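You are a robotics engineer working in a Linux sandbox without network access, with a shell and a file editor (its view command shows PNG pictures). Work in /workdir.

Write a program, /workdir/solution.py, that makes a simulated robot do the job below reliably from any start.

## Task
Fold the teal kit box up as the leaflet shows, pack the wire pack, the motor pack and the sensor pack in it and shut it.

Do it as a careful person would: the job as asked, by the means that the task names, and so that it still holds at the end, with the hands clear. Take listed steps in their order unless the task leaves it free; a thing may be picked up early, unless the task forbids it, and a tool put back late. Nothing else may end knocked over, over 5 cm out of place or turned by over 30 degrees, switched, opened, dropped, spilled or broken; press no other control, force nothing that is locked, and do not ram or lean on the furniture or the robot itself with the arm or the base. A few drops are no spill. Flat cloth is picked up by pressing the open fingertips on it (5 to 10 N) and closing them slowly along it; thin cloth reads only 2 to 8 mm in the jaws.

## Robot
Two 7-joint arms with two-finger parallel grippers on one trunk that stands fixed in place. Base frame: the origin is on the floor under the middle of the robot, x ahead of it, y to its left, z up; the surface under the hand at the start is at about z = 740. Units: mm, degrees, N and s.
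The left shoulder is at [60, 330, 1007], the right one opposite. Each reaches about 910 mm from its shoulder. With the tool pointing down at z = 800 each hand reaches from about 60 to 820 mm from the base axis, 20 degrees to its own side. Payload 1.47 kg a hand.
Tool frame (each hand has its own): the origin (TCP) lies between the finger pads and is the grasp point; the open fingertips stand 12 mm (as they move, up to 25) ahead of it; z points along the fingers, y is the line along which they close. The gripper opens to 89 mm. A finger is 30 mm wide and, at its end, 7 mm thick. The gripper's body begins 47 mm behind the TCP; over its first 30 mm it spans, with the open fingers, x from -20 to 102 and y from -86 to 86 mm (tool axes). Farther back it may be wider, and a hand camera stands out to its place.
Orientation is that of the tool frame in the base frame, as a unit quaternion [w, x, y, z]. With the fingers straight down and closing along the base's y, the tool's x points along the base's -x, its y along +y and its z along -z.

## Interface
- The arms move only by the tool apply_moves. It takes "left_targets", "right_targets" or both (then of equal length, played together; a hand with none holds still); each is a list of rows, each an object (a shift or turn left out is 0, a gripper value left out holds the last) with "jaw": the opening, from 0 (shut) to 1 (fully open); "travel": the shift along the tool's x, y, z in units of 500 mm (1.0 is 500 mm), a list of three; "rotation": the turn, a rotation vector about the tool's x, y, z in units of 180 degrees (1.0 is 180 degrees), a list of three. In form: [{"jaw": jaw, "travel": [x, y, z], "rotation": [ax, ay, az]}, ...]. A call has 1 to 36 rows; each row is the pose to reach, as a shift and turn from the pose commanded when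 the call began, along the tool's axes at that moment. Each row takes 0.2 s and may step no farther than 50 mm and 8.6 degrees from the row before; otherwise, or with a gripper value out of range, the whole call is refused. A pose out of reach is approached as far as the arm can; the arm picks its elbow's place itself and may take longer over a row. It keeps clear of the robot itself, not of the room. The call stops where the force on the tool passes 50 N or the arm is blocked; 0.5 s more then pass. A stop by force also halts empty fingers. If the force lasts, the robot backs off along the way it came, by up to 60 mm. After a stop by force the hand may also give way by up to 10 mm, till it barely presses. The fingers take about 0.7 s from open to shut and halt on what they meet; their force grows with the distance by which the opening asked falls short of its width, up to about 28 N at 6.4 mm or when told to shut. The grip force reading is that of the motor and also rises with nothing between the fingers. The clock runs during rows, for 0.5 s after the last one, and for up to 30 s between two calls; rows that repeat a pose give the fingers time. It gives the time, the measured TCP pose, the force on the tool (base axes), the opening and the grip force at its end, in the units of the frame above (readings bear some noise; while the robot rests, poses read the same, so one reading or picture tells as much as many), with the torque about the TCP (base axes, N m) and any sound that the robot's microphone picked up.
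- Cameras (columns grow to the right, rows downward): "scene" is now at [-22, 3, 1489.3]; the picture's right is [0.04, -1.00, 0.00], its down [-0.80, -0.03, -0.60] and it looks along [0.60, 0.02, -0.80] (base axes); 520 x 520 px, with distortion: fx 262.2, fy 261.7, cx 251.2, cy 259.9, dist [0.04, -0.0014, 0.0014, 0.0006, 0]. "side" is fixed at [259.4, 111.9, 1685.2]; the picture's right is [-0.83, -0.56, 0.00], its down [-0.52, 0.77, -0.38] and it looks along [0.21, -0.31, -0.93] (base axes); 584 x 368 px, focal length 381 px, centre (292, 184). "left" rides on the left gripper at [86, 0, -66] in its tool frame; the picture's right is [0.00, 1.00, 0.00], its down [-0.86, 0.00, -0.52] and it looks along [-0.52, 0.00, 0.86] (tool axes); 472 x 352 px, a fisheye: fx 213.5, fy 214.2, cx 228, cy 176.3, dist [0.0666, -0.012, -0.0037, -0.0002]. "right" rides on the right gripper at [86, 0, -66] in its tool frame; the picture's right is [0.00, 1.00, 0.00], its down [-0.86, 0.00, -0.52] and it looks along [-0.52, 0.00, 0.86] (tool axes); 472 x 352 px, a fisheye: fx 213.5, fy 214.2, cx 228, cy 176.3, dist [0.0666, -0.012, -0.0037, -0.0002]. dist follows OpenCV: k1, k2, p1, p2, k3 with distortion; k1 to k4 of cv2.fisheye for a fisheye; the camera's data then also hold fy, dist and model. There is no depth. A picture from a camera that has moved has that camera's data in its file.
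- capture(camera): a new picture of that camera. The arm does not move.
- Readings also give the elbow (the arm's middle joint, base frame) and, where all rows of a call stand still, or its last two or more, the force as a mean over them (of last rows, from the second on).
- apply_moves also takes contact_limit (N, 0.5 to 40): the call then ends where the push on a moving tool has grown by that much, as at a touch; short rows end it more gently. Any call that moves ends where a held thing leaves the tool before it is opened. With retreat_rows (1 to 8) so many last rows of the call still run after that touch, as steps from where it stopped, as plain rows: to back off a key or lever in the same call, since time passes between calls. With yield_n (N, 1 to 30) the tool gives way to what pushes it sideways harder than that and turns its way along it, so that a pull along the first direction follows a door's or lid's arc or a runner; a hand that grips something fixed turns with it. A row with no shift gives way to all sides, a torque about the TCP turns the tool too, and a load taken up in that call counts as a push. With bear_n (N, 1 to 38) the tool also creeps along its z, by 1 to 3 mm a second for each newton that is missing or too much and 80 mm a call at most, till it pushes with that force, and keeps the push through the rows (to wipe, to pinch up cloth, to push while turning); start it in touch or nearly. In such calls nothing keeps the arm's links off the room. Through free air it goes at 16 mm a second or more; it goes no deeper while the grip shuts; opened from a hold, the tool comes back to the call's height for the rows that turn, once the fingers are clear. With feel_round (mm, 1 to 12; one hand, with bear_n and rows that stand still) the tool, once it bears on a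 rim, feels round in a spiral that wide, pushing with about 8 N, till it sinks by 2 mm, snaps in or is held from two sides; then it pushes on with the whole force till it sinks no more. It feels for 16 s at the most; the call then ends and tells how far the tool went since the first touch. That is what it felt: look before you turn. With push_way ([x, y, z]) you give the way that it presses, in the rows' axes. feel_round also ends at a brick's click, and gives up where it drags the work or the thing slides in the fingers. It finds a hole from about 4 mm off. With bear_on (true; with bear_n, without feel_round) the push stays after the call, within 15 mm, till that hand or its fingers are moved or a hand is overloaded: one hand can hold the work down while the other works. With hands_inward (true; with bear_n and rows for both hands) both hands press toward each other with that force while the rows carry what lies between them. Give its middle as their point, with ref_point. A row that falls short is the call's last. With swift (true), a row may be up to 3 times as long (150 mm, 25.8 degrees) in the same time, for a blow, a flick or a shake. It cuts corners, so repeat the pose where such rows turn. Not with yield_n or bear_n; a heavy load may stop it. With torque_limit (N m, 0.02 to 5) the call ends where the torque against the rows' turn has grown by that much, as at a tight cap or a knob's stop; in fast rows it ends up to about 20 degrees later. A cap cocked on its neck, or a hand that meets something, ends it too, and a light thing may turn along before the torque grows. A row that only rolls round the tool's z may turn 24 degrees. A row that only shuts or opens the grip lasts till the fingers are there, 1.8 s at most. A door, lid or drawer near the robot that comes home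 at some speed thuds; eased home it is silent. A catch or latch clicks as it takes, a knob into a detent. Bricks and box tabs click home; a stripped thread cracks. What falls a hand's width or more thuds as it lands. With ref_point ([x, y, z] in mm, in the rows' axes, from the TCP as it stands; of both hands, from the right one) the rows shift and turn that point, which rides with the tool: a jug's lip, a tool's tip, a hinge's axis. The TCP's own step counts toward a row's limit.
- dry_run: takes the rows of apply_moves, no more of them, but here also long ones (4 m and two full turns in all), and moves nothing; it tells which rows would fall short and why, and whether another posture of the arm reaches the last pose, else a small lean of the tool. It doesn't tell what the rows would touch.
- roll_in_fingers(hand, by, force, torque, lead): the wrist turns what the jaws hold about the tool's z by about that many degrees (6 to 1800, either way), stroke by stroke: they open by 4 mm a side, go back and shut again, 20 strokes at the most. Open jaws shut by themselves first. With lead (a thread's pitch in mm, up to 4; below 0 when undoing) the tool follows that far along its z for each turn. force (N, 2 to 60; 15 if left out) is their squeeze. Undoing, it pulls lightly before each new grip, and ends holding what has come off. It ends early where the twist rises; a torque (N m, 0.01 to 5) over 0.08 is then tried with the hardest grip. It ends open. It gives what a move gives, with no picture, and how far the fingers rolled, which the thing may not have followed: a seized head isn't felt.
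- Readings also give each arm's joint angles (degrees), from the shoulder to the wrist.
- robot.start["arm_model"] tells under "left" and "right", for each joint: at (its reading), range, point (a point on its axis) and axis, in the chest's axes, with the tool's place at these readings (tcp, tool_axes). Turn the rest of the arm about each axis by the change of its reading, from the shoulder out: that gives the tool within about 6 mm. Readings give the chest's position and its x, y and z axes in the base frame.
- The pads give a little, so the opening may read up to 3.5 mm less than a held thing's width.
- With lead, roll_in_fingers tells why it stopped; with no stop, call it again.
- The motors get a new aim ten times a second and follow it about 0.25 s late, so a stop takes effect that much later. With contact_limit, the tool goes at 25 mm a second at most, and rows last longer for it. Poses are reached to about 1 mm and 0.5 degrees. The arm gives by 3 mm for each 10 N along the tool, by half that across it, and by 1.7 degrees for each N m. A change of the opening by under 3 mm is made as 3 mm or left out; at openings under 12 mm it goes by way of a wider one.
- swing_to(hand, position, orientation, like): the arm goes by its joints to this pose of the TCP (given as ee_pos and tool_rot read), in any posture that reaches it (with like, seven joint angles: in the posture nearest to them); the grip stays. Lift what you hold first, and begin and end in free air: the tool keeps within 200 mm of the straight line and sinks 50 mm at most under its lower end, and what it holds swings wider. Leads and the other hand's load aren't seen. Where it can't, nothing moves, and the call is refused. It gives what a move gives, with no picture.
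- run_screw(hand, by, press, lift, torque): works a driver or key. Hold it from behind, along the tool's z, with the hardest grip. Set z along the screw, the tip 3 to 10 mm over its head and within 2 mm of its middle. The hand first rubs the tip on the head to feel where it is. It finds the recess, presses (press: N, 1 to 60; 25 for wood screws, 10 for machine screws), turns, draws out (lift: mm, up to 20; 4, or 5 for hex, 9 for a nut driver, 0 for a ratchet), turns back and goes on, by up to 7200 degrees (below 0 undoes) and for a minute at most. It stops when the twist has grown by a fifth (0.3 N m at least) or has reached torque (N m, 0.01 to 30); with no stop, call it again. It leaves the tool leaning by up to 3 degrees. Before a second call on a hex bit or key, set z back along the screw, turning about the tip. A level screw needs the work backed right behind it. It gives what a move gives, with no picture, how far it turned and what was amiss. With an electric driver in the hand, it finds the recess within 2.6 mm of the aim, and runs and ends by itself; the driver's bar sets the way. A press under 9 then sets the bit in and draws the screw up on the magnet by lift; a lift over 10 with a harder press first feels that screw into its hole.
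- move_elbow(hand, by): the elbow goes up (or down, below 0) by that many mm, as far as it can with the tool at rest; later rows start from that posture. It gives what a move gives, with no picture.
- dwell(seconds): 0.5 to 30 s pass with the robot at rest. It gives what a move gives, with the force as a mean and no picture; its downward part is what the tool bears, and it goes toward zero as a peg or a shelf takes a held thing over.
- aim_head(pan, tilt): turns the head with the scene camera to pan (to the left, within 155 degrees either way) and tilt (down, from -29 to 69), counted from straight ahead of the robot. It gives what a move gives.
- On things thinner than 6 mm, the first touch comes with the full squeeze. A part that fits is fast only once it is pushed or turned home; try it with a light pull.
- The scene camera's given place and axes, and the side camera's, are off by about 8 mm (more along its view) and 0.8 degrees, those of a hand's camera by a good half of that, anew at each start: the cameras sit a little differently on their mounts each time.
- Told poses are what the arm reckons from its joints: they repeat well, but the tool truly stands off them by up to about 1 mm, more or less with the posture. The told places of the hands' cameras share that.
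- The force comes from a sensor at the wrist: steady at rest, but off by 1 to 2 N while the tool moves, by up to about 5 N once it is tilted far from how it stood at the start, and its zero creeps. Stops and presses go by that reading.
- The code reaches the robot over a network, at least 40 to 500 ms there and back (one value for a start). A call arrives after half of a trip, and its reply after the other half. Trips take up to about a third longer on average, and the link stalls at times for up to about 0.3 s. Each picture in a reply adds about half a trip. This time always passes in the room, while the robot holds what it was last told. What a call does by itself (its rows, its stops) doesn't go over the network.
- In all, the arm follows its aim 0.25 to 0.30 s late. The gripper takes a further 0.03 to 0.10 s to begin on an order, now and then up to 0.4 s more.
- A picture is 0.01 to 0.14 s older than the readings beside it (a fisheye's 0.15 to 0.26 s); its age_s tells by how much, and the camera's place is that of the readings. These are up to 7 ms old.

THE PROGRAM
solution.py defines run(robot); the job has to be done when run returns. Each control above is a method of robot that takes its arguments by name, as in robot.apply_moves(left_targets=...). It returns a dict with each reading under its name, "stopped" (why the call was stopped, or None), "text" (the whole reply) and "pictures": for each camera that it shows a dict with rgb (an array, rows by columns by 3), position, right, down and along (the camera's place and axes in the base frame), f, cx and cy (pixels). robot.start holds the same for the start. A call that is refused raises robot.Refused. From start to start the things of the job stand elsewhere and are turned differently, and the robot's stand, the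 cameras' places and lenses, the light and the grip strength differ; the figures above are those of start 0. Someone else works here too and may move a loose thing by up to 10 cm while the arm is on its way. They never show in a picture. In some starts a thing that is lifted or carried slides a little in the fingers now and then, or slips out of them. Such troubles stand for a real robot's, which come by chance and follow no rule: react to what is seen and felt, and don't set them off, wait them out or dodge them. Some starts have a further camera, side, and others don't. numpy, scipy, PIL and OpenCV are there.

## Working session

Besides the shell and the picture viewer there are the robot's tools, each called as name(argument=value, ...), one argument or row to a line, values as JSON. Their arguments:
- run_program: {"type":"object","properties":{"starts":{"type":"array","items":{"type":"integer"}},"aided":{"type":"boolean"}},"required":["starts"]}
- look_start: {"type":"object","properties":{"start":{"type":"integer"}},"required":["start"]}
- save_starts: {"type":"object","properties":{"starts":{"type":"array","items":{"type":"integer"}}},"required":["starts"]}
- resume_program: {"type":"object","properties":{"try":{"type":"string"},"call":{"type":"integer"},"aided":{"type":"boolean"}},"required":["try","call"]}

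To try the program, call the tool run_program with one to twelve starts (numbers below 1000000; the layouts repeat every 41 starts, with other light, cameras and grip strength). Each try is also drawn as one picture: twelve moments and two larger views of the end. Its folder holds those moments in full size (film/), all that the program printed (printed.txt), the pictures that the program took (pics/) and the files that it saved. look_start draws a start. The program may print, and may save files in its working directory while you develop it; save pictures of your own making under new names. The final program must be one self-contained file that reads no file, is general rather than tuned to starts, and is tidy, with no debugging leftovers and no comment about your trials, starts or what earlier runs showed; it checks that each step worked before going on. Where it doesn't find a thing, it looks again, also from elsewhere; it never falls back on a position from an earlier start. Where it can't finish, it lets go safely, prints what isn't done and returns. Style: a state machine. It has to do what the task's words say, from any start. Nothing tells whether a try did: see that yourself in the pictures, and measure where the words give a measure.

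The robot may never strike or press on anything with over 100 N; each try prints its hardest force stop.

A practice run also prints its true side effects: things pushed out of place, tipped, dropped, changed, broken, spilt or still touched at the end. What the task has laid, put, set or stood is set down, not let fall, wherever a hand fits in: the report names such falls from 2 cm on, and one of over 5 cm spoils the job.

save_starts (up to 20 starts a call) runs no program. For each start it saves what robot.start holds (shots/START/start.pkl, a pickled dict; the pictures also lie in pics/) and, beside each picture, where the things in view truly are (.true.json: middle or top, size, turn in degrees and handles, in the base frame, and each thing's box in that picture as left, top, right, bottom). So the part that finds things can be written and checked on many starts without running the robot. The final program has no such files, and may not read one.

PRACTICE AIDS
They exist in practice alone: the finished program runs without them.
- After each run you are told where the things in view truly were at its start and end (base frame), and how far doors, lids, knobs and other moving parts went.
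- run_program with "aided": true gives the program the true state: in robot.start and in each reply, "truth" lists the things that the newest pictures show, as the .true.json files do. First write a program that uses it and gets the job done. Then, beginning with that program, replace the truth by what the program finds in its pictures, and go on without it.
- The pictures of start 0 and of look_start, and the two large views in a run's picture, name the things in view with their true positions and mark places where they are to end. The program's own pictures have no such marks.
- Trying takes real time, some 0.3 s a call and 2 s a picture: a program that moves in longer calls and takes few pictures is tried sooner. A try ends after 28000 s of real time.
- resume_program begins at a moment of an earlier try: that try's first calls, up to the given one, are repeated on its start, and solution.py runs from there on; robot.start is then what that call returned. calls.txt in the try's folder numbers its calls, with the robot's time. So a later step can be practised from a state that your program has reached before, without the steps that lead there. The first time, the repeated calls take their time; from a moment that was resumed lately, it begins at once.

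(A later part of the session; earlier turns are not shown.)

```bash
cd /workdir && cat src/a_base.py src/b_model.py src/d_room.py
```

```text
import re
from collections import Counter
from contextlib import suppress
from itertools import cycle, permutations, product

import cv2
import numpy as np
from scipy.ndimage import map_coordinates
from scipy.optimize import least_squares
from scipy.spatial.transform import Rotation

EX, EY, UP = np.eye(3)
DOWN = -UP
OPEN = 88.8
HANDS = {"left": 1, "right": -1}


# ---------------------------------------------------------------- geometry

def vec(*v):
    return np.array(v, float)


def norm(v):
    return float(np.linalg.norm(v))


def unit(v):
    return np.asarray(v, float) / norm(v)


def sind(a):
    return np.sin(np.radians(a))


def cosd(a):
    return np.cos(np.radians(a))


def wrap(a):
    return (a + 180) % 360 - 180


def heading(v):
    return np.degrees(np.arctan2(v[1], v[0]))


def other(hand):
    return "left" if hand == "right" else "right"


def turn(axis, degrees):
    return Rotation.from_rotvec(unit(axis) * np.radians(degrees)).as_matrix()


def leaning(toward, angle):
    """The way the fingers point when the hand leans over towards that side."""
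    return DOWN * cosd(angle) - np.asarray(toward) * sind(angle)


def inside(outline, points, margin=0.0):
    """Which points lie within a convex outline, grown by the margin."""
    edges = np.roll(outline, -1, 0) - outline
    normals = edges[:, ::-1] * [1, -1] / np.linalg.norm(edges, axis=1)[:, None]
    normals *= np.sign(((outline - outline.mean(0)) * normals).sum(1))[:, None]
    return (points[..., :2] @ normals.T - (outline * normals).sum(1) <= margin).all(-1)


def tip_reach(opening):
    """How far the fingertips stand ahead of the TCP; the fingers swing on 55 mm links."""
    return np.sqrt(55.0 ** 2 - (35.5 - (OPEN - min(opening, OPEN)) / 2) ** 2) - 30.0


class Pose:
    """A hand's TCP, its axes (as columns) and its opening."""

    def __init__(self, p, R, opening):
        self.p, self.R, self.opening = np.asarray(p, float), R, opening

    @property
    def tip(self):
        return self.p + self.R[:, 2] * tip_reach(self.opening)

    def shifted(self, d):
        return Pose(self.p + d, self.R, self.opening)

    def opened(self, opening):
        return Pose(self.p, self.R, opening)

    def swivel(self, goal):
        return Rotation.from_matrix(self.R.T @ goal.R).as_rotvec()

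    def near(self, goal, distance, angle):
        return norm(goal.p - self.p) < distance and np.degrees(norm(self.swivel(goal))) < angle

    def between(self, goal, t):
        return Pose(self.p + (goal.p - self.p) * t, self.R @ Rotation.from_rotvec(self.swivel(goal) * t).as_matrix(),
                    self.opening + (goal.opening - self.opening) * t)

    def towards(self, goal, step, least=1):
        """Evenly spaced poses from here (left out) to the goal."""
        n = int(np.ceil(max(least, norm(goal.p - self.p) / step - 1e-6, np.degrees(norm(self.swivel(goal))) / 7)))
        return [self.between(goal, t) for t in np.arange(1, n + 1) / n]


class Frame:
    """A level frame with its origin on the table."""

    def __init__(self, x, y, z, yaw):
        self.o, self.yaw, self.M = vec(x, y, z), wrap(yaw), turn(UP, yaw)

    def world(self, p):
        return self.o + np.asarray(p, float) @ self.M.T

    def local(self, p):
        return (np.asarray(p, float) - self.o) @ self.M

    def way(self, d):
        return self.M @ np.asarray(d, float)

    def pose(self, tip, fingers, camera, opening):
        """The pose that puts the middle between the fingertips at 'tip'."""
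        z, x = unit(self.way(fingers)), self.way(camera)
        x = unit(x - z * (x @ z))
        return Pose(self.world(tip) - z * tip_reach(opening), np.column_stack([x, np.cross(z, x), z]), opening)


# ---------------------------------------------------------------- the kit

# The box's frame: origin under the middle of its floor, y towards the front wall, x to the far side.
CARD = 3.0
PACKS = {"wire pack": (84.0, 36.0, 18.0), "motor pack": (56.0, 40.0, 22.0), "sensor pack": (62.0, 42.0, 18.0)}
SIDES = {"near": -1, "far": 1}
ENDS = {"back": -1, "front": 1}
GRIP_HEIGHT = 4.5
BY_ENDS = {"wire pack": False, "motor pack": True, "sensor pack": True}
# The panels that are folded straight up: a point on the crease, the way to the free edge and how far that is.
FOLDS = {"near side": ((-86.5, 0, 0), -EX, 50.5), "far side": ((86.5, 0, 0), EX, 50.5),
         "near wing": ((-82, -205, 0), -EX, 43), "far wing": ((82, -205, 0), EX, 43),
         "flap": ((0, -256, 0), -EY, 43)}
# Where the other hand holds the card while a panel is folded across: its x, and how far the hand leans aside.
HOLDS = {"near side": (62, 0), "far side": (-62, 0), "near wing": (58, 22), "far wing": (-58, 0)}
# The head's pan and tilt for an overview, and how far aside the hands wait meanwhile.
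VANTAGES = ((-10, 56, 260), (-25, 52, 400), (10, 60, 330))
SHUT = {"back wall": 90, "lid": 90, "flap": 90}
LID_SHAPES = ({"back wall": 30, "lid": 3, "flap": 62}, {"back wall": 50, "lid": 30, "flap": 62}, SHUT)
COVER = (*SHUT, "near wing", "far wing")
# Tucking the flap in: the lid's and the flap's angle, how far from its crease the flap is pushed, the hand's lean.
TUCK = ((64, 60, 32, 40), (64, 75, 31, 38), (64, 90, 30, 35), (64, 102, 28, 30), (64, 112, 27, 25),
        (68, 111, 25, 25), (72, 109, 23, 25), (77, 105, 20, 25), (82, 96, 9, 25))
LOCKED = {"front wall": 90, "wall top": 84, "inner wall": 95, "near side": 89, "far side": 89,
          "near front ear": 90, "far front ear": 90}


class Panel:
    """A stiff piece of the flat blank, hinged to its parent; 'out' points from the crease to its free edge."""

    def __init__(self, parent, crease, out, outline):
        self.parent, self.out, self.outline = parent, out, np.array(outline, float)
        self.crease = out * abs(crease) + UP * CARD / 2


def make_panels():
    def strip(y0, w0, y1, w1):
        return [(-w0, y0), (w0, y0), (w1, y1), (-w1, y1)]

    panels = {"floor": Panel(None, 0, EY, strip(-71.5, 86.5, 71.5, 86.5)),
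              "front wall": Panel("floor", 71.5, EY, strip(71.5, 86, 122.5, 86)),
              "wall top": Panel("front wall", 122.5, EY, strip(122.5, 84, 129.5, 84)),
              "inner wall": Panel("wall top", 129.5, EY, strip(129.5, 83, 178.5, 80)),
              "back wall": Panel("floor", 71.5, -EY, strip(-71.5, 86, -123, 86)),
              "lid": Panel("back wall", 123, -EY, strip(-123, 82, -256, 82)),
              "flap": Panel("lid", 256, -EY, strip(-256, 77, -299, 67))}
    side = np.array([(86.5, -68), (137, -68), (137, 68), (86.5, 68)])
    ear = np.array([(89, 68), (135, 68), (135, 109), (125, 128), (89, 128)])
    wing = np.array([(82, -131), (92, -134), (102, -140), (112, -153), (125, -178), (125, -233), (82, -249)])
    tab = np.array([(30, 178.5), (62, 178.5), (62, 181), (30, 181)])
    for name, sx in SIDES.items():
        panels[f"{name} side"] = Panel("floor", 86.5, EX * sx, side * [sx, 1])
        panels[f"{name} wing"] = Panel("lid", 82, EX * sx, wing * [sx, 1])
        panels[f"{name} tab"] = Panel("inner wall", 178.5, EY, tab * [sx, 1])
        for end, sy in ENDS.items():
            panels[f"{name} {end} ear"] = Panel(f"{name} side", 68, EY * sy, ear * [sx, sy])
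    return panels


PANELS = make_panels()


def make_rim():
    """Points along the panels' outlines: panel, place, outward normal and whether the edge is a cut one."""
    owner, places, normals = [], [], []
    for i, panel in enumerate(PANELS.values()):
        for a, b in zip(panel.outline, np.roll(panel.outline, -1, 0)):
            n, normal = int(norm(b - a) / 6), unit((b - a)[::-1] * [1, -1])
            normal *= np.sign((a - panel.outline.mean(0)) @ normal)
            for k in range(n):
                owner.append(i)
                places.append([*(a + (b - a) * (k + 0.5) / n), CARD / 2])
                normals.append([*normal, 0])
    places, normals = np.array(places), np.array(normals)
    joined = np.any([inside(panel.outline, places + normals * 0.5) for panel in PANELS.values()], 0)
    return np.array(owner), places, normals, ~joined


RIM_OWNER, RIM_PLACE, RIM_NORMAL, RIM_CUT = make_rim()


class Box:
    """Where the box lies and how far each of its creases is folded."""

    def __init__(self, frame, angles=None):
        self.frame, self.angles = frame, dict(angles or dict.fromkeys(PANELS, 0.0))

    def folded(self, angles):
        return Box(self.frame, {**self.angles, **angles})

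    def placings(self):
        """For each panel, the turn and shift that take it from the flat blank to its place."""
        placed = {None: (self.frame.M, self.frame.o)}
        for name, panel in PANELS.items():
            R, t = placed[panel.parent]
            if self.angles[name]:
                fold = turn(np.cross(panel.out, UP), self.angles[name])
                R, t = R @ fold, t + R @ (panel.crease - fold @ panel.crease)
            placed[name] = R, t
        return np.array([placed[n][0] for n in PANELS]), np.array([placed[n][1] for n in PANELS])

    def outlines(self):
        return [np.insert(panel.outline, 2, CARD / 2, 1) @ R.T + t
                for panel, R, t in zip(PANELS.values(), *self.placings())]

    def rim(self, eye, which=slice(None)):
        """The rim points on those faces that the eye sees, with their outward normals and the faces' normals."""
        R, t = (x[RIM_OWNER[which]] for x in self.placings())
        points = np.einsum("nij,nj->ni", R, RIM_PLACE[which]) + t
        faces = R[:, :, 2] * np.sign(((eye - points) * R[:, :, 2]).sum(1))[:, None]
        return points + faces * CARD / 2, np.einsum("nij,nj->ni", R, RIM_NORMAL[which]), faces

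    def crossings(self, eye, points):
        """For each point and panel, at what share of the way to the point the sight line meets the panel."""
        shares = np.full((len(points), len(PANELS)), np.inf)
        for i, (panel, R, t) in enumerate(zip(PANELS.values(), *self.placings())):
            start, ways = (eye - t) @ R, (points - eye) @ R
            share = (CARD / 2 - start[2]) / np.where(np.abs(ways[:, 2]) < 1e-6, 1e-6, ways[:, 2])
            hit = inside(panel.outline, start + ways * share[:, None], 1.0) & (share > 0)
            shares[hit, i] = share[hit]
        return shares


def pack_rim(name, frame):
    length, width, _ = PACKS[name]
    ring = [(1, 1), (1, 0), (1, -1), (0, -1), (-1, -1), (-1, 0), (-1, 1), (0, 1)]
    return frame.world([(a * length / 2, b * width / 2, 0) for a, b in ring])


# ---------------------------------------------------------------- the table

class Table:
    """The table's near left corner as a frame (x away from the robot, y to the left), and what stands on it."""

    DEPTH = 545

    def __init__(self, view, box):
        self.frame = self.find_corner(view, box)
        self.chart = Chart(self.frame, (-260, 560), (-1000, 260), 4.0)
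        self.leaflet = self.find_leaflet(view, box)

    @staticmethod
    def shades(view, box, chart):
        """The plane's log brightness and hue, and where they can be judged: off the box and the packs."""
        rgb, seen = view.flatten(view.rgb, chart)
        kit = sum(view.flatten(mask, chart)[0] for mask in view.colours.values()) > 0.3
        logs = np.log(cv2.GaussianBlur(rgb, (0, 0), 1.0) + 8)
        return logs.mean(2), logs[..., 0] - logs[..., 2], seen & (chart.clearance(kit) > 12)

    def find_corner(self, view, box):
        chart = Chart(Frame(*box.frame.o, 0), (-720, 721), (-720, 721), 4.0)
        light, hue, valid = self.shades(view, box, chart)
        ring = valid & chart.paint(box.outlines(), 45) & (light > np.percentile(light[valid], 40))
        like = (np.abs(hue - np.median(hue[ring])) < 0.13) & (np.abs(light - np.median(light[ring])) < 0.45)
        layers, middle = np.dstack([light, hue, valid, like]).astype(np.float32), len(light) // 2

        def steps(yaw):
            turned = cv2.warpAffine(layers, cv2.getRotationMatrix2D((middle, middle), -yaw, 1), light.shape)
            return [self.step_map(np.swapaxes(turned, 0, axis)[::way]) for axis, way in ((0, 1), (1, -1))]

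        def near_edge(yaw):
            merit = steps(yaw)[0][middle - 85:middle, middle - 100:middle + 100].sum(1)
            return merit.max(), yaw, middle - 85 + merit.argmax()

        rough = max(near_edge(yaw) for yaw in range(-60, 61, 2))[1]
        _, yaw, row = max(near_edge(rough + d) for d in np.arange(-1.5, 1.6, 0.5))
        merit = steps(yaw)[1][:middle - 25, row + 5:row + 80].mean(1)
        strong = np.flatnonzero(merit > 0.7 * merit.max())
        column = strong[strong > strong[-1] - 4].mean()
        return Frame(*Frame(*box.frame.o, yaw).world(vec(row - middle, middle - column, 0) * chart.step), yaw)

    @staticmethod
    def step_map(layers):
        """How clearly the table begins at each cell, going down the rows."""
        before, after = np.roll(layers, 2, 0), np.roll(layers, -2, 0)
        step = np.abs(after[..., 0] - before[..., 0]) + 1.5 * np.abs(after[..., 1] - before[..., 1])
        top = np.roll(layers[..., 3], -5, 0) * np.roll(layers[..., 3], -8, 0)
        return np.minimum(step / 0.15, 0.9 + step / 5) * np.minimum(before[..., 2], after[..., 2]) * top

    def find_leaflet(self, view, box):
        """The foot line of the leaflet's stand, which faces the near edge: its depth and its two ends."""
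        light, _, _ = self.shades(view, box, self.chart)
        x, y, _ = np.moveaxis(self.chart.places, -1, 0)
        packs = sum(view.flatten(view.colours[name], self.chart)[0] for name in PACKS) > 0.3
        free = ~self.chart.paint(box.outlines(), 20) & (self.chart.clearance(packs) > 20)
        free &= view.pixels(self.chart.points)[1] & (x > 200) & (y < -30) & (y > -900)
        rough = (np.hypot(*np.gradient(light)) > 0.02) & free
        rough = cv2.morphologyEx(rough.astype(np.uint8), cv2.MORPH_CLOSE, np.ones((15, 15), np.uint8))
        rough = cv2.morphologyEx(rough, cv2.MORPH_OPEN, np.ones((8, 40), np.uint8))
        count, labels, stats, _ = cv2.connectedComponentsWithStats(rough)
        need(count > 1, "the leaflet doesn't show")
        stand = labels == 1 + stats[1:, cv2.CC_STAT_AREA].argmax()
        depth = x[stand].min()
        foot = stand & (x < depth + 60)
        return depth, y[foot].min(), y[foot].max()

    def footing(self, points):
        """How far each point lies inside the near and left edges; the top's front face looks like more table."""
        x, y, _ = np.moveaxis(self.frame.local(points), -1, 0)
        return np.minimum(x - 15, -y)

    def headroom(self, points):
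        """How far each point keeps from the wall behind the table and from the leaflet, which leans back."""
        x, y, z = np.moveaxis(self.frame.local(points), -1, 0)
        depth, right, left = self.leaflet
        return np.minimum(self.DEPTH - x, np.max([depth + 8 + 0.6 * z - x, y - left + 15, right + 15 - y], 0))


class Station:
    """What a stage of the work asks of the box's place, in the box's frame.

    'carried' must lie on the table and 'room' be free. Each task lists the ways to do it, and each way
    the wrists' places: hand, x, y and the camera's heading. A station that isn't 'turned' keeps the box's heading."""

    def __init__(self, carried, room, tasks, turned=True):
        self.carried, self.room = (np.array([(x, y, 0.0) for x, y in points]) for points in (carried, room))
        self.tasks, self.turned = tasks, turned

    def cost(self, table, arms, origins, yaw):
        M, slant = turn(UP, yaw), abs(wrap(yaw - table.frame.yaw))
        off = np.maximum(0, -table.footing(origins[..., None, :] + self.carried @ M.T)).max(-1)
        foul = np.maximum(0, -table.headroom(origins[..., None, :] + self.room @ M.T)).max(-1)
        strains = [np.min([arms.effort(way, origins, yaw) for way in task], 0) for task in self.tasks]
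        return np.sqrt((3 * off) ** 2 + (4 * foul) ** 2 + sum(strains)) + 5 * self.turned * max(0, slant - 33)

    def best(self, table, arms, now):
        """The place for the box, which is the present one if that will do."""
        origins = Chart(table.frame, (60, 330), (-700, -60), 5.0).points.reshape(-1, 3)
        detour = (0.02 if self.turned else 0.3) * np.linalg.norm(origins - now.o, axis=1)
        choices = []
        for yaw in table.frame.yaw + np.arange(-30, 31, 3) if self.turned else [now.yaw]:
            costs = np.mean([self.cost(table, arms, origins + d, yaw) for d in (EX * 8, EX * -8, EY * 8, EY * -8)], 0)
            i = np.argmin(costs + detour)
            choices.append((costs[i] + detour[i] + 0.3 * abs(yaw - table.frame.yaw), costs[i], Frame(*origins[i], yaw)))
        _, cost, frame = min(choices, key=lambda choice: choice[0])
        return now if self.cost(table, arms, now.o, now.yaw) < cost + (12 if self.turned else 30) else frame


def either_hand(name):
    """The two ways to fold a side or wing. The cameras point to the hands' own sides, but a leaning hand's ahead."""
    (x, y, _), (hold, lean) = FOLDS[name][0], HOLDS[name]
    return [[(a, 2 * x, y, 90 * HANDS[a]), (b, hold, y + 270 * sind(lean) * HANDS[b], 0 if lean else 90 * HANDS[b])]
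            for a, b in permutations(HANDS)]


FIRST_SIDE = {f"{side} side": Station(carried=[(150 * sx, -12), (150 * sx, 12), (-70 * sx, 0)],
                                      room=[(160 * sx, -20), (160 * sx, 20), (130 * sx, 0)],
                                      tasks=[either_hand(f"{side} side")], turned=False)
              for side, sx in SIDES.items()}
WALLS = Station(carried=[(-145, -20), (-145, 20), (150, 0), (-20, 195), (20, 195), (-20, -235)],
                room=[(-165, -135), (-165, 135), (-25, 215), (25, 215), (165, 135), (165, 0), (165, -135),
                      (130, -240), (70, -305), (-70, -305), (-130, -240)],
                tasks=[either_hand("near side"), either_hand("far side"),
                       [[("right", -87, -110, -90), ("right", 87, -110, 90), ("left", 45, 128, 0)]],
                       [[("left", -87, 110, 90), ("left", 87, 110, -90), ("right", 0, -190, 0)]]])
WINGS = Station(carried=[(-138, -225), (-138, -185), (-86, 75), (86, 75)],
                room=[(-90, 75), (90, 75), (155, -180), (155, -230), (70, -330), (-70, -330), (-155, -205)],
                tasks=[either_hand("near wing"), either_hand("far wing"),
                       [[("right", 0, -340, 0), ("left", 0, -80, 0)]]])
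LID = Station(carried=[(-90, -200), (-86, 75), (86, 75)],
              room=[(-90, 75), (120, 75), (120, -305), (-90, -305)],
              tasks=[[[("right", -82, -370, 90), ("right", -82, 76, 90), ("right", 0, -505, 0)]],
                     [[("left", 0, 285, -90), ("left", 0, 324, 0)]]])
```

```bash
cd /workdir && cat src/c_sight.py src/z_debug.py; cat L2 T; cat dev/ed.py
```

```text
# ---------------------------------------------------------------- sight

class Camera:
    """A picture's camera; 'fix' shifts (mm) and turns (degrees) it on its mount."""

    def __init__(self, picture, fix):
        axes = np.array([picture[k] for k in ("right", "down", "along")], float)
        self.picture, self.eye = picture, picture["position"] + fix[:3] @ axes
        self.axes = Rotation.from_rotvec(np.radians(fix[3:])).as_matrix() @ axes

    def project(self, points):
        c = self.picture
        x, y, z = np.moveaxis((points - self.eye) @ self.axes.T, -1, 0)
        k = c.get("dist", np.zeros(5))
        if c.get("model") == "fisheye":
            r = np.hypot(x, y) + 1e-9
            t = np.arctan2(r, z)
            bent = t * np.polyval([k[3], k[2], k[1], k[0], 1], t * t)
            u, v, lost = x / r * bent, y / r * bent, t > 1.05
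        else:
            u, v = x / np.maximum(z, 1), y / np.maximum(z, 1)
            r2 = u * u + v * v
            g, lost = np.polyval([k[4], k[1], k[0], 1], r2), r2 > 4
            u, v = (u * g + 2 * k[2] * u * v + k[3] * (r2 + 2 * u * u),
                    v * g + k[2] * (r2 + 2 * v * v) + 2 * k[3] * u * v)
        return np.stack([c["cx"] + c["f"] * u, c["cy"] + c.get("fy", c["f"]) * v], -1), lost


class View:
    """One picture, balanced to neutral greys.

    'hand' is the pose of the hand that carries the camera, and 'bulk' lists balls that fill the arms in view."""

    def __init__(self, name, picture, fixes, hand=None, bulk=()):
        self.name, self.picture, self.fixes, self.hand, self.bulk = name, picture, fixes, hand, bulk
        rgb = np.asarray(picture["rgb"], np.float32)
        neutral = rgb[rgb.min(2) > 0.7 * rgb.max(2)]
        grey = np.median(neutral[neutral.min(1) >= np.percentile(neutral.min(1), 65)], 0)
        self.rgb = rgb * (180 / grey).astype(np.float32)
        r, g, b = np.moveaxis(cv2.GaussianBlur(self.rgb, (0, 0), 0.5), 2, 0)
        self.green = g - r
        self.tint = np.where((b < 1.35 * g + 4) & (b > 0.6 * g - 4), self.green / (g + 10), 0)
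        self.colours = {"box": self.tint > 0.3,
                        "wire pack": (g - b > 0.25 * g + 8) & (g - b > 1.6 * (r - g)) & (r > g - 5),
                        "motor pack": (r - g > 0.2 * r + 10) & (np.abs(g - b) < 0.35 * (r - g)),
                        "sensor pack": (b - g > 0.15 * b + 8) & (b - g > 0.7 * (g - r))}

    @property
    def camera(self):
        return Camera(self.picture, self.fixes[self.name])

    def pixels(self, points):
        """Where points show, and whether they do: within the picture and not behind the hand itself."""
        camera = self.camera
        uv, lost = camera.project(points)
        seen = ~lost & (uv > 3).all(-1) & (uv < np.array(self.rgb.shape[1::-1]) - 4).all(-1)
        if self.hand is not None:
            eye, ways = (camera.eye - self.hand.p) @ self.hand.R, (points - camera.eye) @ self.hand.R
            half, tip = self.hand.opening / 2, tip_reach(self.hand.opening)
            for x in (17, 0, -17):
                share = (x - eye[0]) / np.minimum(ways[..., 0], -1e-6)
                y, z = np.abs(eye[1] + ways[..., 1] * share), eye[2] + ways[..., 2] * share
                solid = (y < half + np.interp(z, [-45, -25, 10], [70, 30, 18])) & ((y > half - 6) | (z < -15))
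                seen &= ~(solid & (share < 1) & (z < tip + 9))
        return uv, seen

    def unblocked(self, points):
        """Whether the sight lines to the points pass clear of the arms."""
        eye = self.camera.eye
        ways, clear = points - eye, np.ones(points.shape[:-1], bool)
        for centre, radius in self.bulk:
            share = np.clip(ways @ (centre - eye) / (ways * ways).sum(-1), 0, 1)
            clear &= np.linalg.norm(eye + ways * share[..., None] - centre, axis=-1) > radius
        return clear

    def flatten(self, image, chart):
        """The image as it lies on the chart's plane, and where that plane is seen."""
        uv, seen = self.pixels(chart.points)
        uv = uv.astype(np.float32)
        return cv2.remap(image.astype(np.float32), uv[..., 0], uv[..., 1], cv2.INTER_LINEAR), seen

    def edges(self, box, reach, without=()):
        """Looks across the box's rim for the end of the teal, up to 'reach' pixels from where it should be."""
        eye = self.camera.eye
        points, normals, faces = box.rim(eye)
        uv, seen = self.pixels(points)
        seen &= self.unblocked(points) & np.array([name not in without for name in PANELS])[RIM_OWNER]
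        along = self.pixels(points + np.cross(normals, faces))[0] - uv
        along /= np.linalg.norm(along, axis=1)[:, None] + 1e-9
        across = along[:, ::-1] * [1, -1]
        scale = ((self.pixels(points + normals)[0] - uv) * across).sum(1)
        across *= np.sign(scale)[:, None]
        shares = box.crossings(eye, points - normals * 2)
        shares[np.arange(len(points)), RIM_OWNER] = np.inf
        beyond = points + normals * (3 / np.maximum(np.abs(scale), 0.1))[:, None]
        skyline = np.isinf(box.crossings(eye, beyond).min(1))
        cut_shows = RIM_CUT & (((eye - points) * normals).sum(1) > 0.5 * np.linalg.norm(eye - points, axis=1))
        due = np.flatnonzero(seen & (shares.min(1) > 0.99) & (np.abs(scale) > 0.08) & (skyline | cut_shows))

        steps = np.arange(-reach - 3, reach + 3.1, 0.5)
        line = uv[due, None] + across[due, None] * steps[:, None]
        green, tint = (sum(map_coordinates(image, (line + along[due, None] * d).T[::-1], order=1, mode="nearest")
                           for d in (-1, 0, 1)).T / 3 for image in (self.green, self.tint))
        drop = np.maximum(green[:, :-2] - green[:, 2:], 0)
        rows, mid = np.arange(len(due)), np.arange(6, len(steps) - 6)
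        before = np.maximum(tint[:, mid - 3], tint[:, mid - 5])
        after = np.minimum(tint[:, mid + 1], np.minimum(tint[:, mid + 3], tint[:, mid + 5]))
        peak = (drop[:, mid - 1] >= drop[:, mid - 2]) & (drop[:, mid - 1] >= drop[:, mid])
        merit = np.where(peak & (before > 0.3) & (after < 0.65 * before),
                         drop[:, mid - 1] * (1 - 0.5 * (steps[mid] / reach) ** 2), 0)
        best = mid[merit.argmax(1)] if len(due) else mid[:0]
        window = best[:, None] + np.arange(-2, 3)
        weights = drop[rows[:, None], window - 1] + 1e-6
        shift = (weights * steps[window]).sum(1) / weights.sum(1)
        found = merit.max(1) > 4
        return Edges(due, found, uv[due] + across[due] * shift[:, None], across[due], skyline[due])


class Edges:
    """The rim points that a view should show, and those of them that were found in it."""

    def __init__(self, due, found, pixels, across, skyline):
        self.due, self.which, self.pixels, self.across = due, due[found], pixels[found], across[found]
        self.trust = np.where(skyline[found], 1.0, 0.4) * np.where(RIM_CUT[self.which], 1.0, 0.5)

    def misses(self, box, camera):
        uv = camera.project(box.rim(camera.eye, self.which)[0])[0]
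        return ((uv - self.pixels) * self.across).sum(1)


class Chart:
    """A grid on a level plane: rows run along the frame's x, columns along its y."""

    def __init__(self, frame, xs, ys, step, height=0.0):
        self.frame, self.step, self.corner = frame, step, vec(xs[0], ys[0])
        x, y = np.meshgrid(np.arange(*xs, step), np.arange(*ys, step), indexing="ij")
        self.places = np.stack([x, y, np.full(x.shape, height)], -1)
        self.points = frame.world(self.places)

    def paint(self, outlines, margin=0.0):
        """The cells that outlines (in the base frame) cover, grown by the margin."""
        image = np.zeros(self.points.shape[:2], np.uint8)
        for outline in outlines:
            cells = (self.frame.local(outline)[:, :2] - self.corner)[:, ::-1] / self.step
            cv2.fillPoly(image, [np.round(cells * 16).astype(np.int32)], 1, shift=4)
        return self.clearance(image > 0) <= margin

    def read(self, image, points):
        cells = (self.frame.local(points)[:, :2] - self.corner) / self.step
        return map_coordinates(image, cells.T, order=1, mode="nearest")

    def clearance(self, taken):
        return np.minimum(cv2.distanceTransform((~taken).astype(np.uint8), cv2.DIST_L2, 5), 999) * self.step


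def cast(eye, points, z):
    """Where the sight lines through the points meet the level z."""
    return eye + (points - eye) * ((z - eye[2]) / (points[:, 2] - eye[2]))[:, None]


def fit_box(views, box, creases=(), calibrate=False, reaches=(10, 5, 2.5, 2), slack=(60, 60, 20), without=()):
    """Fits the box's place, the named creases and, if asked, the cameras' mounts to the views."""
    cameras = sorted({view.name for view in views}) if calibrate else []
    fixes, n = views[0].fixes, 3 + len(creases)
    state = np.concatenate([box.frame.o[:2], [box.frame.yaw], [box.angles[c] for c in creases]]
                           + [fixes[c] for c in cameras])
    prior = np.concatenate([state[:n], np.zeros(6 * len(cameras))])
    spread = np.concatenate([slack, [12] * len(creases)] + [[4, 4, 6, 0.5, 0.5, 0.5]] * len(cameras))

    def unpack(x):
        for i, c in enumerate(cameras):
            fixes[c] = x[n + 6 * i:n + 6 * i + 6].copy()
        return Box(Frame(x[0], x[1], box.frame.o[2], x[2]), {**box.angles, **dict(zip(creases, x[3:]))})

    def misses(x):
        trial = unpack(x)
        return np.concatenate([e.misses(trial, view.camera) for e, view in zip(edges, views)])

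    for reach in reaches:
        edges = [view.edges(unpack(state), reach, without) for view in views]
        trust = np.concatenate([e.trust for e in edges])
        miss = misses(state)
        slopes = np.stack([(misses(state + d) - miss) / 0.01 for d in np.eye(len(state)) * 0.01], 1)
        step = np.zeros(len(state))
        for width in (1.0, 0.5, 0.25, 0.25):
            weights = trust / (1 + ((miss + slopes @ step) / (width * reach)) ** 2)
            step = -np.linalg.solve(slopes.T * weights @ slopes + np.diag(1 / spread ** 2),
                                    slopes.T @ (weights * miss) + (state - prior) / spread ** 2)
        state = state + step
    return unpack(state)


def support(views, box, reach=2):
    """How many points of the box's rim the views should show, and how many of them they do."""
    edges = [view.edges(box, reach) for view in views]
    return sum(len(e.due) for e in edges), sum(len(e.which) for e in edges)


def agreement(views, box):
    due, found = support(views, box)
    return found / (due + 2)


def scan_crease(views, box, name):
    """The box with that crease at the angle which the views bear out best; in doubt, at the one expected."""
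    def merit(trial):
        due, found = support(views, trial, 3)
        return 1.5 * found - 0.5 * due - min(0.3 * abs(trial.angles[name] - box.angles[name]), 7)

    angles = range(-40 if name.endswith("ear") else 0, 97, 4)
    return max([box, *(box.folded({name: float(a)}) for a in angles)], key=merit)


def scan_lid(views, box, table):
    """The box with its back wall and lid at those angles whose outline covers the teal in the views best."""
    chart = Chart(box.frame, (-170, 171), (-400, 260), 3.0)
    clear = table.headroom(chart.points) > 0
    sights = [(view.camera.eye, *view.flatten(view.colours["box"], chart), view.unblocked(chart.points) & clear)
              for view in views]

    def mismatch(trial):
        wrong = sum(((chart.paint([cast(eye, o, box.frame.o[2]) for o in trial.outlines()]) != (teal > 0.5))
                     & seen & free).sum() for eye, teal, seen, free in sights)
        return wrong + 2 * sum(abs(trial.angles[name] - box.angles[name]) for name in SHUT)

    return min((box.folded({"back wall": back, "lid": lid, "flap": 90 if back + lid > 160 else 62})
                for back in range(0, 91, 6) for lid in range(0, 91, 6)), key=mismatch)


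def search_box(view, box, turns):
    """Searches the whole table top for the box's shape, tried at the given turns from its last heading."""
    z, step = box.frame.o[2], 5.0
    chart = Chart(Frame(0, 0, z, 0), (-200, 1250), (-1000, 850), step)
    teal, seen = view.flatten(view.colours["box"], chart)
    scene = np.where(seen, teal - 0.4, 0).astype(np.float32)
    stencil = Chart(Frame(*box.frame.o, 0), (-340, 341), (-340, 341), step)
    best = -np.inf, box
    for yaw in box.frame.yaw + np.asarray(turns):
        shadows = [cast(view.camera.eye, o, z) for o in Box(Frame(*box.frame.o, yaw), box.angles).outlines()]
        shape = 2.0 * stencil.paint(shadows) - stencil.paint(shadows, 15)
        _, merit, _, (column, row) = cv2.minMaxLoc(cv2.matchTemplate(scene, shape.astype(np.float32), cv2.TM_CCORR))
        if merit > best[0]:
            x, y = chart.corner - stencil.corner + vec(row, column) * step
            best = merit, Box(Frame(x, y, z, yaw), box.angles)
    return best[1]


def find_pack(view, box, name, near, radius):
    """The pack's frame, and by how much the outline of its colour misfits; None where it doesn't show."""
    length, width, height = PACKS[name]
    step = max(1.0, radius / 200)
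    chart = Chart(Frame(*near, 0), (-radius, radius), (-radius, radius), step, height)
    colour, seen = view.flatten(view.colours[name], chart)
    eye, top = view.camera.eye, near[2] + height
    walls = [np.maximum(o, [-np.inf, -np.inf, top]) for o in box.outlines() if o[:, 2].max() > top + 5]
    seen &= ~chart.paint([cast(eye, wall, top) for wall in walls], 2)
    size = int(8 / step) | 1
    mask = cv2.morphologyEx(((colour > 0.5) & seen).astype(np.uint8), cv2.MORPH_CLOSE, np.ones((size, size), np.uint8))
    count, labels, stats, _ = cv2.connectedComponentsWithStats(mask)
    ways = np.stack([cosd(np.arange(0, 360, 10)), sind(np.arange(0, 360, 10))])
    open_view, best = chart.clearance(~seen) > 3 * step, None
    for i in range(1, count):
        if not 0.3 < stats[i, cv2.CC_STAT_AREA] * step ** 2 / (length * width) < 3:
            continue
        cells = chart.points[labels == i][:, :2]
        extent, cut_off = (cells @ ways).max(0), ~open_view[labels == i][(cells @ ways).argmax(0)]

        def misfit(x):
            foot = pack_rim(name, Frame(x[0], x[1], near[2], x[2]))
            excess = (np.vstack([foot, cast(eye, foot, top)])[:, :2] @ ways).max(0) + x[3] - extent
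            return np.append(np.where(cut_off & (excess > 0), 0.05 * excess, excess), x[3])

        for yaw in (0, 60, 120):
            result = least_squares(misfit, [*cells.mean(0), yaw, 0], max_nfev=15)
            error = np.sqrt(np.mean(result.fun ** 2)) + 0.3 * abs(result.x[3]) + 8 * cut_off.mean()
            if best is None or error < best[1]:
                best = Frame(result.x[0], result.x[1], near[2], result.x[2]), error
    return best


# ================================================================ debug only
import pickle, time, traceback
DBG = {'calls': 0, 'truth': {}, 'job': None, 'n': 0}
def log(*a):
    with open('log.txt', 'a') as f: print(*a, file=f)
def fv(v): return '(' + ' '.join('%.0f' % x for x in v) + ')'
def fv1(v): return '(' + ' '.join('%.1f' % x for x in v) + ')'
SH = {n: ''.join(w[0] for w in n.split()).upper() for n in PANELS}; SH.update({'flap': 'FLAP', 'lid': 'LID', 'far wing': 'FWG', 'near wing': 'NWG'})
def tname(n): return 'teal kit box ' + n.replace('near', 'right').replace('far', 'left').replace('wing', 'lid wing').replace('flap', 'lid flap')
def true_box():
    T = DBG['now']
    if 'teal kit box' not in T: return None
    b = T['teal kit box']; yaw = b['yaw'] - 180
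    P = [(0, 0)]; Q = [b['centre'][:2]]
    for n, p in (('front wall', (0, 71.5)), ('back wall', (0, -71.5)), ('left side', (86.5, 0)), ('right side', (-86.5, 0))):
        t = T.get('teal kit box ' + n)
        if t: P.append(p); Q.append(t['pivot'][:2])
    P = np.array(P, float); Q = np.array(Q, float)
    if len(P) >= 3:
        a = P - P.mean(0); c = Q - Q.mean(0); y2 = np.degrees(np.arctan2((a[:, 0] * c[:, 1] - a[:, 1] * c[:, 0]).sum(), (a * c).sum()))
        yaw = yaw + np.clip(wrap(y2 - yaw), -0.5, 0.5)
    o = Q.mean(0) - turn(UP, yaw)[:2, :2] @ P.mean(0)
    return Frame(o[0], o[1], 740, yaw)
def tang(n):
    t = DBG['truth'].get(tname(n)); return None if t is None else t['now']
def err(frame):
    B = true_box()
    return '' if B is None else 'err%s' % fv1([*B.local(frame.o)[:2], wrap(frame.yaw - B.yaw)])
class Spy:
    def __init__(self, robot):
        self.r, self.start, self.Refused = robot, robot.start, robot.Refused; self.eat(robot.start)
    def eat(self, d):
        if 'truth' in d:
            DBG['now'] = {t['name']: t for t in d['truth']}; DBG['truth'].update(DBG['now'])
        DBG.setdefault('now', {})
        if 'time' in d: DBG['t'] = d['time']
    def __getattr__(self, name):
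        def call(**kw):
            try: d = getattr(self.r, name)(**kw)
            except self.Refused as e:
                log('   REFUSED', name, str(e)[:200]); raise
            DBG['calls'] += 1; self.eat(d)
            for l in d['text'].split('\n'):
                if any(w in l for w in ('heard', 'reach', 'stopped', 'slid')) and 'held thing' not in l and 'as much as' not in l and name != 'move_elbow': log('   ! #%d' % DBG['calls'], l[:190])
            if name == 'apply_moves' and DBG.get('trace'):
                J = DBG['job']; s = ''
                B = true_box() or J.box.frame
                for h in HANDS:
                    if h + '_targets' in kw:
                        w, x, y, z = d[h + '_tool_rot']; q = Pose(d[h + '_ee_pos'], Rotation.from_quat([x, y, z, w]).as_matrix(), d[h + '_opening'])
                        s += ' %s%s F%s o%.0f' % (h[0].upper(), fv(B.local(q.tip)), fv(np.array(d[h + '_wrist_force']) @ B.M), q.opening)
                        a = unit(q.p - q.R[:, 2] * 246 - J.arms.shoulders[h]); e = np.array(d[h + '_elbow']) - J.arms.shoulders[h]; sd = unit(np.cross(UP, a)); s += ' e%.0f' % np.degrees(np.arctan2(e @ sd, e @ np.cross(a, sd)))
                tb = DBG['now'].get('teal kit box')
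                tl = '' if not tb else (' T%d' % tb['tilt'] if tb['tilt'] else '') + ' b' + fv([*J.box.frame.local(B.o)[:2], wrap(B.yaw - J.box.frame.yaw)])
                with open('trace.txt', 'a') as f: print('#%d %s%s |' % (DBG['calls'], DBG['state'], s) + tl, ' '.join('%s=%.0f' % (SH[n], DBG['now'][tname(n)]['now']) for n in PANELS if tname(n) in DBG['now'] and abs(DBG['now'][tname(n)]['now']) >= 1), file=f)
            return d
        return call
def wrapm(name, after):
    f = getattr(Job, name)
    def g(self, *a, **k):
        r = f(self, *a, **k); after(self, r, *a, **k); return r
    setattr(Job, name, g)
def a_view(J, v, name):
    DBG['unsure'] = list(J.unsure)
    DBG['n'] += 1; DBG['last'] = (DBG.get('last', []) + [v])[-2:]
    pickle.dump(dict(name=name, picture=v.picture, bulk=v.bulk, hand=v.hand and (v.hand.p, v.hand.R, v.hand.opening), fixes={k: x.copy() for k, x in J.fixes.items()}, truth=dict(DBG['truth']), now=DBG['now'],
                     box=(*J.box.frame.o, J.box.frame.yaw), angles=J.box.angles, state=DBG['state']), open('v%04d.pkl' % DBG['calls'], 'wb'))
def a_look(J, views, *a, **k):
    scanned, creases = DBG.pop('unsure', []), []
    log('  look #%d' % DBG['calls'], fv([*J.box.frame.o[:2], J.box.frame.yaw]), err(J.box.frame), 'ag%.2f' % agreement(DBG['last'], J.box),
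        ' '.join('%s=%.0f/%s' % (SH[n], J.box.angles[n], tang(n)) for n in [*scanned, *creases]))
def a_glance(J, r, hand, *a, **k): log('  glance #%d' % DBG['calls'], err(J.box.frame), 'ag%.2f' % agreement(DBG['last'][-1:], J.box))
def a_pick(J, r, name, *a):
    t = DBG['truth'].get(name); f = J.packs[name]
    log('  pick #%d' % DBG['calls'], name, r[0], fv(f.o[:2]), t and 'err' + fv1([*(f.o[:2] - t['centre'][:2]), (f.yaw - t['yaw'] + 90) % 180 - 90]), 'o%.1f' % J.arms.pose(r[0]).opening)
def a_slide(J, r, route): log('  slide', fv([*route[0].o[:2], route[0].yaw]), '->', fv([*route[-1].o[:2], route[-1].yaw]), err(route[-1]))
def a_cal(J, r): log('  cal z%.1f' % J.box.frame.o[2], err(J.box.frame), 'table', fv([*J.table.frame.o[:2], J.table.frame.yaw]), fv(J.table.leaflet), list(J.packs).__len__())
for n_, f_ in (('view', a_view), ('look', a_look), ('glance', a_glance), ('pick', a_pick), ('slide', a_slide), ('calibrate', a_cal)): wrapm(n_, f_)
def F4(f): return (*map(float, f.o), float(f.yaw))
def dump(J):
    return dict(fixes={k: v.tolist() for k, v in J.fixes.items()}, box=F4(J.box.frame), angles={k: float(v) for k, v in J.box.angles.items()},
                table=J.table and (F4(J.table.frame), tuple(map(float, J.table.leaflet))), packs={k: F4(f) for k, f in J.packs.items()},
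                told={h: (q.p.tolist(), q.R.tolist(), float(q.opening)) for h, q in J.arms.told.items()},
                rest={k: v for k, v in J.__dict__.items() if isinstance(v, (list, int, float, str, dict)) and k not in ('fixes', 'packs', 'packed', 'tries')}, tries=dict(J.tries), packed={k: v.tolist() for k, v in J.packed.items()})
def restore(J, s):
    J.fixes.update({k: np.array(v) for k, v in s['fixes'].items()}); J.box = Box(Frame(*s['box']), s['angles'])
    if s['table']:
        J.table = Table.__new__(Table); J.table.frame = Frame(*s['table'][0]); J.table.leaflet = s['table'][1]; J.table.chart = Chart(J.table.frame, (-260, 560), (-1000, 260), 4.0)
    J.packs = {k: Frame(*f) for k, f in s['packs'].items()}; J.__dict__.update(s['rest']); J.packed = {k: np.array(v) for k, v in s.get('packed', {}).items()}
    J.tries = Counter(s.get('tries', {})); J.bends = {k: v[-1] if isinstance(v, list) else v for k, v in J.bends.items()}; next(J.vantages)
    J.arms.told = {h: Pose(p, np.array(R), o) for h, (p, R, o) in s['told'].items()}
class Halt(Exception): pass
STATES_ = [n for n in 'survey calibrate fold_sides turn_ears roll_front square_sides lock_front pack fold_wings fold_flap raise_lid shut_lid check recover'.split() + EXTRA if hasattr(Job, n)]
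def wraps(name):
    f = getattr(Job, name)
    def g(self, *a):
        if RESUME and not DBG.get('resumed'):
            DBG['resumed'] = 1; restore(self, RESUME['job']); DBG['calls'] = RESUME['calls']; return RESUME['state']
        if name in STOP: raise Halt()
        DBG['job'] = self; DBG['state'] = name
        with open('states.txt', 'a') as o: print(repr(dict(calls=DBG['calls'], state=name, job=dump(self))).replace('np.float64', ''), file=o)
        c = DBG['calls']; t = DBG['t']
        if name != DBG.get('prev'): log('%s #%d %.0fs' % (name, c, t))
        DBG['prev'] = name
        try: return f(self, *a)
        except Setback as e:
            log('  SETBACK #%d' % DBG['calls'], str(e)[:150]); raise
    setattr(Job, name, g)
for n_ in STATES_: wraps(n_)
real_run = run
def run(robot):
    DBG['trace'] = True
    t0 = time.process_time()
    try: real_run(Spy(robot))
    except Halt: pass
    except Exception:
        log(traceback.format_exc()[-900:])
    log('END %.0fs cpu %.0fs' % (DBG['t'], time.process_time() - t0), ' '.join('%s=%s' % (SH[n], tang(n)) for n in PANELS if tang(n)).replace('.0', ''))
#!/usr/bin/env python3
"""terse log: only what's amiss"""
import sys,glob,re,os
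n=sys.argv[1] if len(sys.argv)>1 else sorted(os.listdir('/workdir/runs'))[-1][:3]
for d in sorted(glob.glob('/workdir/runs/%s_*'%n)):
    if len(sys.argv)>2 and d.split('start')[-1] not in sys.argv[2:]: continue
    o='== '+d.split('/')[-1]+': '; last=''
    for l in open(d+'/log.txt'):
        l=l.rstrip()
        if re.match(r'[a-z_]+ #',l): o+=' '+l.split()[0][-7:]+l.split()[1]; continue
        e=re.search(r'err\(([^)]*)\)',l); e=[abs(float(x)) for x in e[1].split()] if e else [0,0,0]
        big=max(e[:2])>2.5 or e[2]>1.3
        ag=re.search(r'ag([\d.]+)',l); ag=float(ag[1]) if ag else 1
        if l.startswith('  look'):
            P=re.findall(r'([A-Z]+)=(-?\d+)/(\S+)',l)
            bad=['%s=%s/%s'%p for p in P if p[2]!='None' and abs(float(p[1])-float(p[2]))>(9 if p[0].endswith('E') else 4)]
            if big or ag<0.62 or bad: o+='\n  '+l[2:l.index('ag')+7]+' '.join(bad)+'\n'
            elif P: o+=' ['+' '.join('%s=%s'%(p[0],p[1]) for p in P if not p[0].endswith('E') or abs(int(p[1]))>12 and abs(int(p[1])-82)>7)+']'
        elif l.startswith('  glance'):
            if big or ag<0.5: o+='\n'+l+'\n'
        elif l.startswith('  pick'): o+=' pick:'+l.split()[2][0]+l.split()[4][0].upper()+(l[l.index('('):] if big else '')
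        elif l.startswith('  slide'): o+=' slide'+l.split('->')[1].split('err')[0].rstrip()
        elif l.startswith('  cal'): o+=' '+l[6:l.index('table')]
        elif 'heard' in l: o+=' <'+l.split('heard: ')[-1][:40]+'>'
        elif l.startswith('   !'):
            m=re.sub(r'out of reach, approached as far as the arm can: row \d+ \(|the commanded pose.*|\(the readings.*?\)|\.0| hand|the ','',l[5:])
            if re.sub(r'[\d]+','',m)!=last: o+='\n  !'+m[:110]+'\n'
            last=re.sub(r'[\d]+','',m)
        else: o+='\n'+l[:(400 if l.startswith('END') else 110)]+'\n'
    print(re.sub(r'\n+','\n',o).rstrip())
#!/bin/bash
# T run_start from to [regex of angles to keep]
awk -v a=$2 -v b=$3 '{n=substr($1,2)+0; if(n>=a&&n<=b) print}' /workdir/runs/$1/trace.txt | python3 -c "
import sys,re
for l in sys.stdin:
    h,t=l.rstrip().split('|'); w=h.split(); keep=re.findall(r'\b((?:${4:-XX})=\S+)',t); b=re.search(r'(T\d+ )?b\([^)]*\)',t)
    print((w[0]+' '+' '.join(w[2:])+' '+(b[0] if b and '$5' else '')+' '+' '.join(keep)).replace('-0 ','0 ').replace('-0)','0)'))"
def sub(path, old, new, count=1):
    s=open(path).read()
    assert s.count(old)>=1, (path, old[:60])
    assert count!=1 or s.count(old)==1, (path, 'many', old[:60])
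    open(path,'w').write(s.replace(old,new))
def between(path, a, b, new):
    s=open(path).read(); i=s.index(a); j=s.index(b,i) if b else len(s)
    open(path,'w').write(s[:i]+new+s[j:])
A,B,C,D,E,J,Z=['/workdir/src/'+f for f in 'a_base.py b_model.py c_sight.py d_room.py e_arms.py f_job.py z_debug.py'.split()]
```

View /workdir/runs/046_start5/overview.png

```text
The path /workdir/runs/046_start5/overview.png does not exist. Please provide a valid path.
```

```bash
cd /workdir && ls runs/046_start5 runs/046_start5/film; ./T 046_start5 58 104 'NS' | cut -c1-200
```

```text
runs/046_start5:
calls.txt
film
film.png
log.txt
pics
printed.txt
solution.py
states.txt
trace.txt
v0006.pkl
v0008.pkl
v0011.pkl
v0013.pkl
v0015.pkl
v0025.pkl
v0028.pkl
v0030.pkl
v0032.pkl
v0040.pkl
v0062.pkl
v0063.pkl
v0065.pkl
v0085.pkl
v0087.pkl
v0088.pkl
v0090.pkl
v0110.pkl
v0112.pkl
v0113.pkl
v0115.pkl
v0135.pkl
v0137.pkl
v0138.pkl
v0140.pkl
v0160.pkl
v0162.pkl
v0163.pkl
v0165.pkl
v0185.pkl
v0187.pkl
v0188.pkl
v0190.pkl
v0210.pkl
v0212.pkl
v0213.pkl
v0215.pkl
v0235.pkl
v0237.pkl
v0238.pkl
v0240.pkl
v0260.pkl
v0262.pkl
v0263.pkl
v0265.pkl
v0285.pkl
v0287.pkl
v0288.pkl

runs/046_start5/film:
00_0s.png
01_22s.png
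02_56s.png
03_82s.png
04_110s.png
05_160s.png
06_198s.png
07_253s.png
08_312s.png
09_359s.png
10_463s.png
11_488s.png
#58 L(-111 1 94) F(-1 0 0) o0 e-5  NS=88
#59 L(-62 171 128) F(0 0 0) o0 e18  NS=88
#60 R(62 -1 103) F(0 0 0) o0 e2  NS=88
#61 L(-1 87 179) F(0 0 0) o20 e9 R(48 -150 180) F(0 0 0) o20 e0  NS=88
#64 L(-20 461 259) F(0 0 0) o40 e69 R(-12 313 100) F(0 0 0) o64 e-15  NS=88
#66 R(-8 317 79) F(0 0 0) o64 e-14  NS=88
#67 R(-8 316 8) F(0 0 0) o64 e-15  NS=88
#68 R(-8 317 4) F(0 0 0) o40 e-15  NS=88
#69 R(-8 317 69) F(0 0 -1) o40 e-14  NS=88
#70 R(-1 353 68) F(-1 0 -1) o40 e-15  NS=88
#71 R(0 353 69) F(0 0 0) o40 e-15  NS=88
#72 R(0 353 69) F(0 0 0) o40 e-15  NS=88
#73 R(-1 353 68) F(0 0 0) o40 e-15  NS=88
#74 R(-8 316 68) F(0 0 0) o40 e-13  NS=88
#75 R(-7 317 4) F(0 0 1) o40 e-14  NS=88
#76 R(-7 317 4) F(0 0 0) o40 e-14  NS=88
#77 R(-7 317 5) F(0 0 0) o48 e-14  NS=88
#78 R(-7 317 95) F(0 0 0) o48 e-13  NS=88
#79 R(-9 318 149) F(-1 0 0) o48 e-12  NS=88
#80 L(-20 462 259) F(0 0 0) o40 e69 R(-8 318 257) F(0 0 0) o48 e-12  NS=88
#81 L(-9 523 329) F(0 0 0) o40 e73 R(72 -272 331) F(0 0 0) o39 e-11  
#86 L(0 83 181) F(0 0 0) o22 e-4 R(47 -152 179) F(0 0 0) o20 e10  NS=88
#89 L(-22 463 258) F(0 0 0) o40 e-3 R(-13 312 96) F(0 0 0) o64 e-28  NS=88
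#91 R(-7 317 78) F(0 0 0) o64 e-27  NS=88
#92 R(-7 317 8) F(-1 0 0) o64 e-29  NS=88
#93 R(-7 317 5) F(-1 0 0) o40 e-29  NS=88
#94 R(-6 317 69) F(0 0 -1) o40 e-27  NS=88
#95 R(0 356 69) F(0 0 0) o40 e-29  NS=88
#96 R(1 355 69) F(0 0 0) o40 e-29  NS=88
#97 R(1 355 69) F(0 0 0) o40 e-29  NS=88
#98 R(1 356 67) F(0 0 0) o40 e-29  NS=88
#99 R(-7 316 68) F(0 0 0) o40 e-27  NS=88
#100 R(-7 317 4) F(-1 0 1) o40 e-28  NS=88
#101 R(-7 317 4) F(-1 0 1) o40 e-28  NS=88
#102 R(-7 317 5) F(-1 0 0) o48 e-28  NS=88
#103 R(-6 317 95) F(0 -1 0) o48 e-26  NS=88
#104 R(-6 317 149) F(-1 0 0) o48 e-24  NS=88
```

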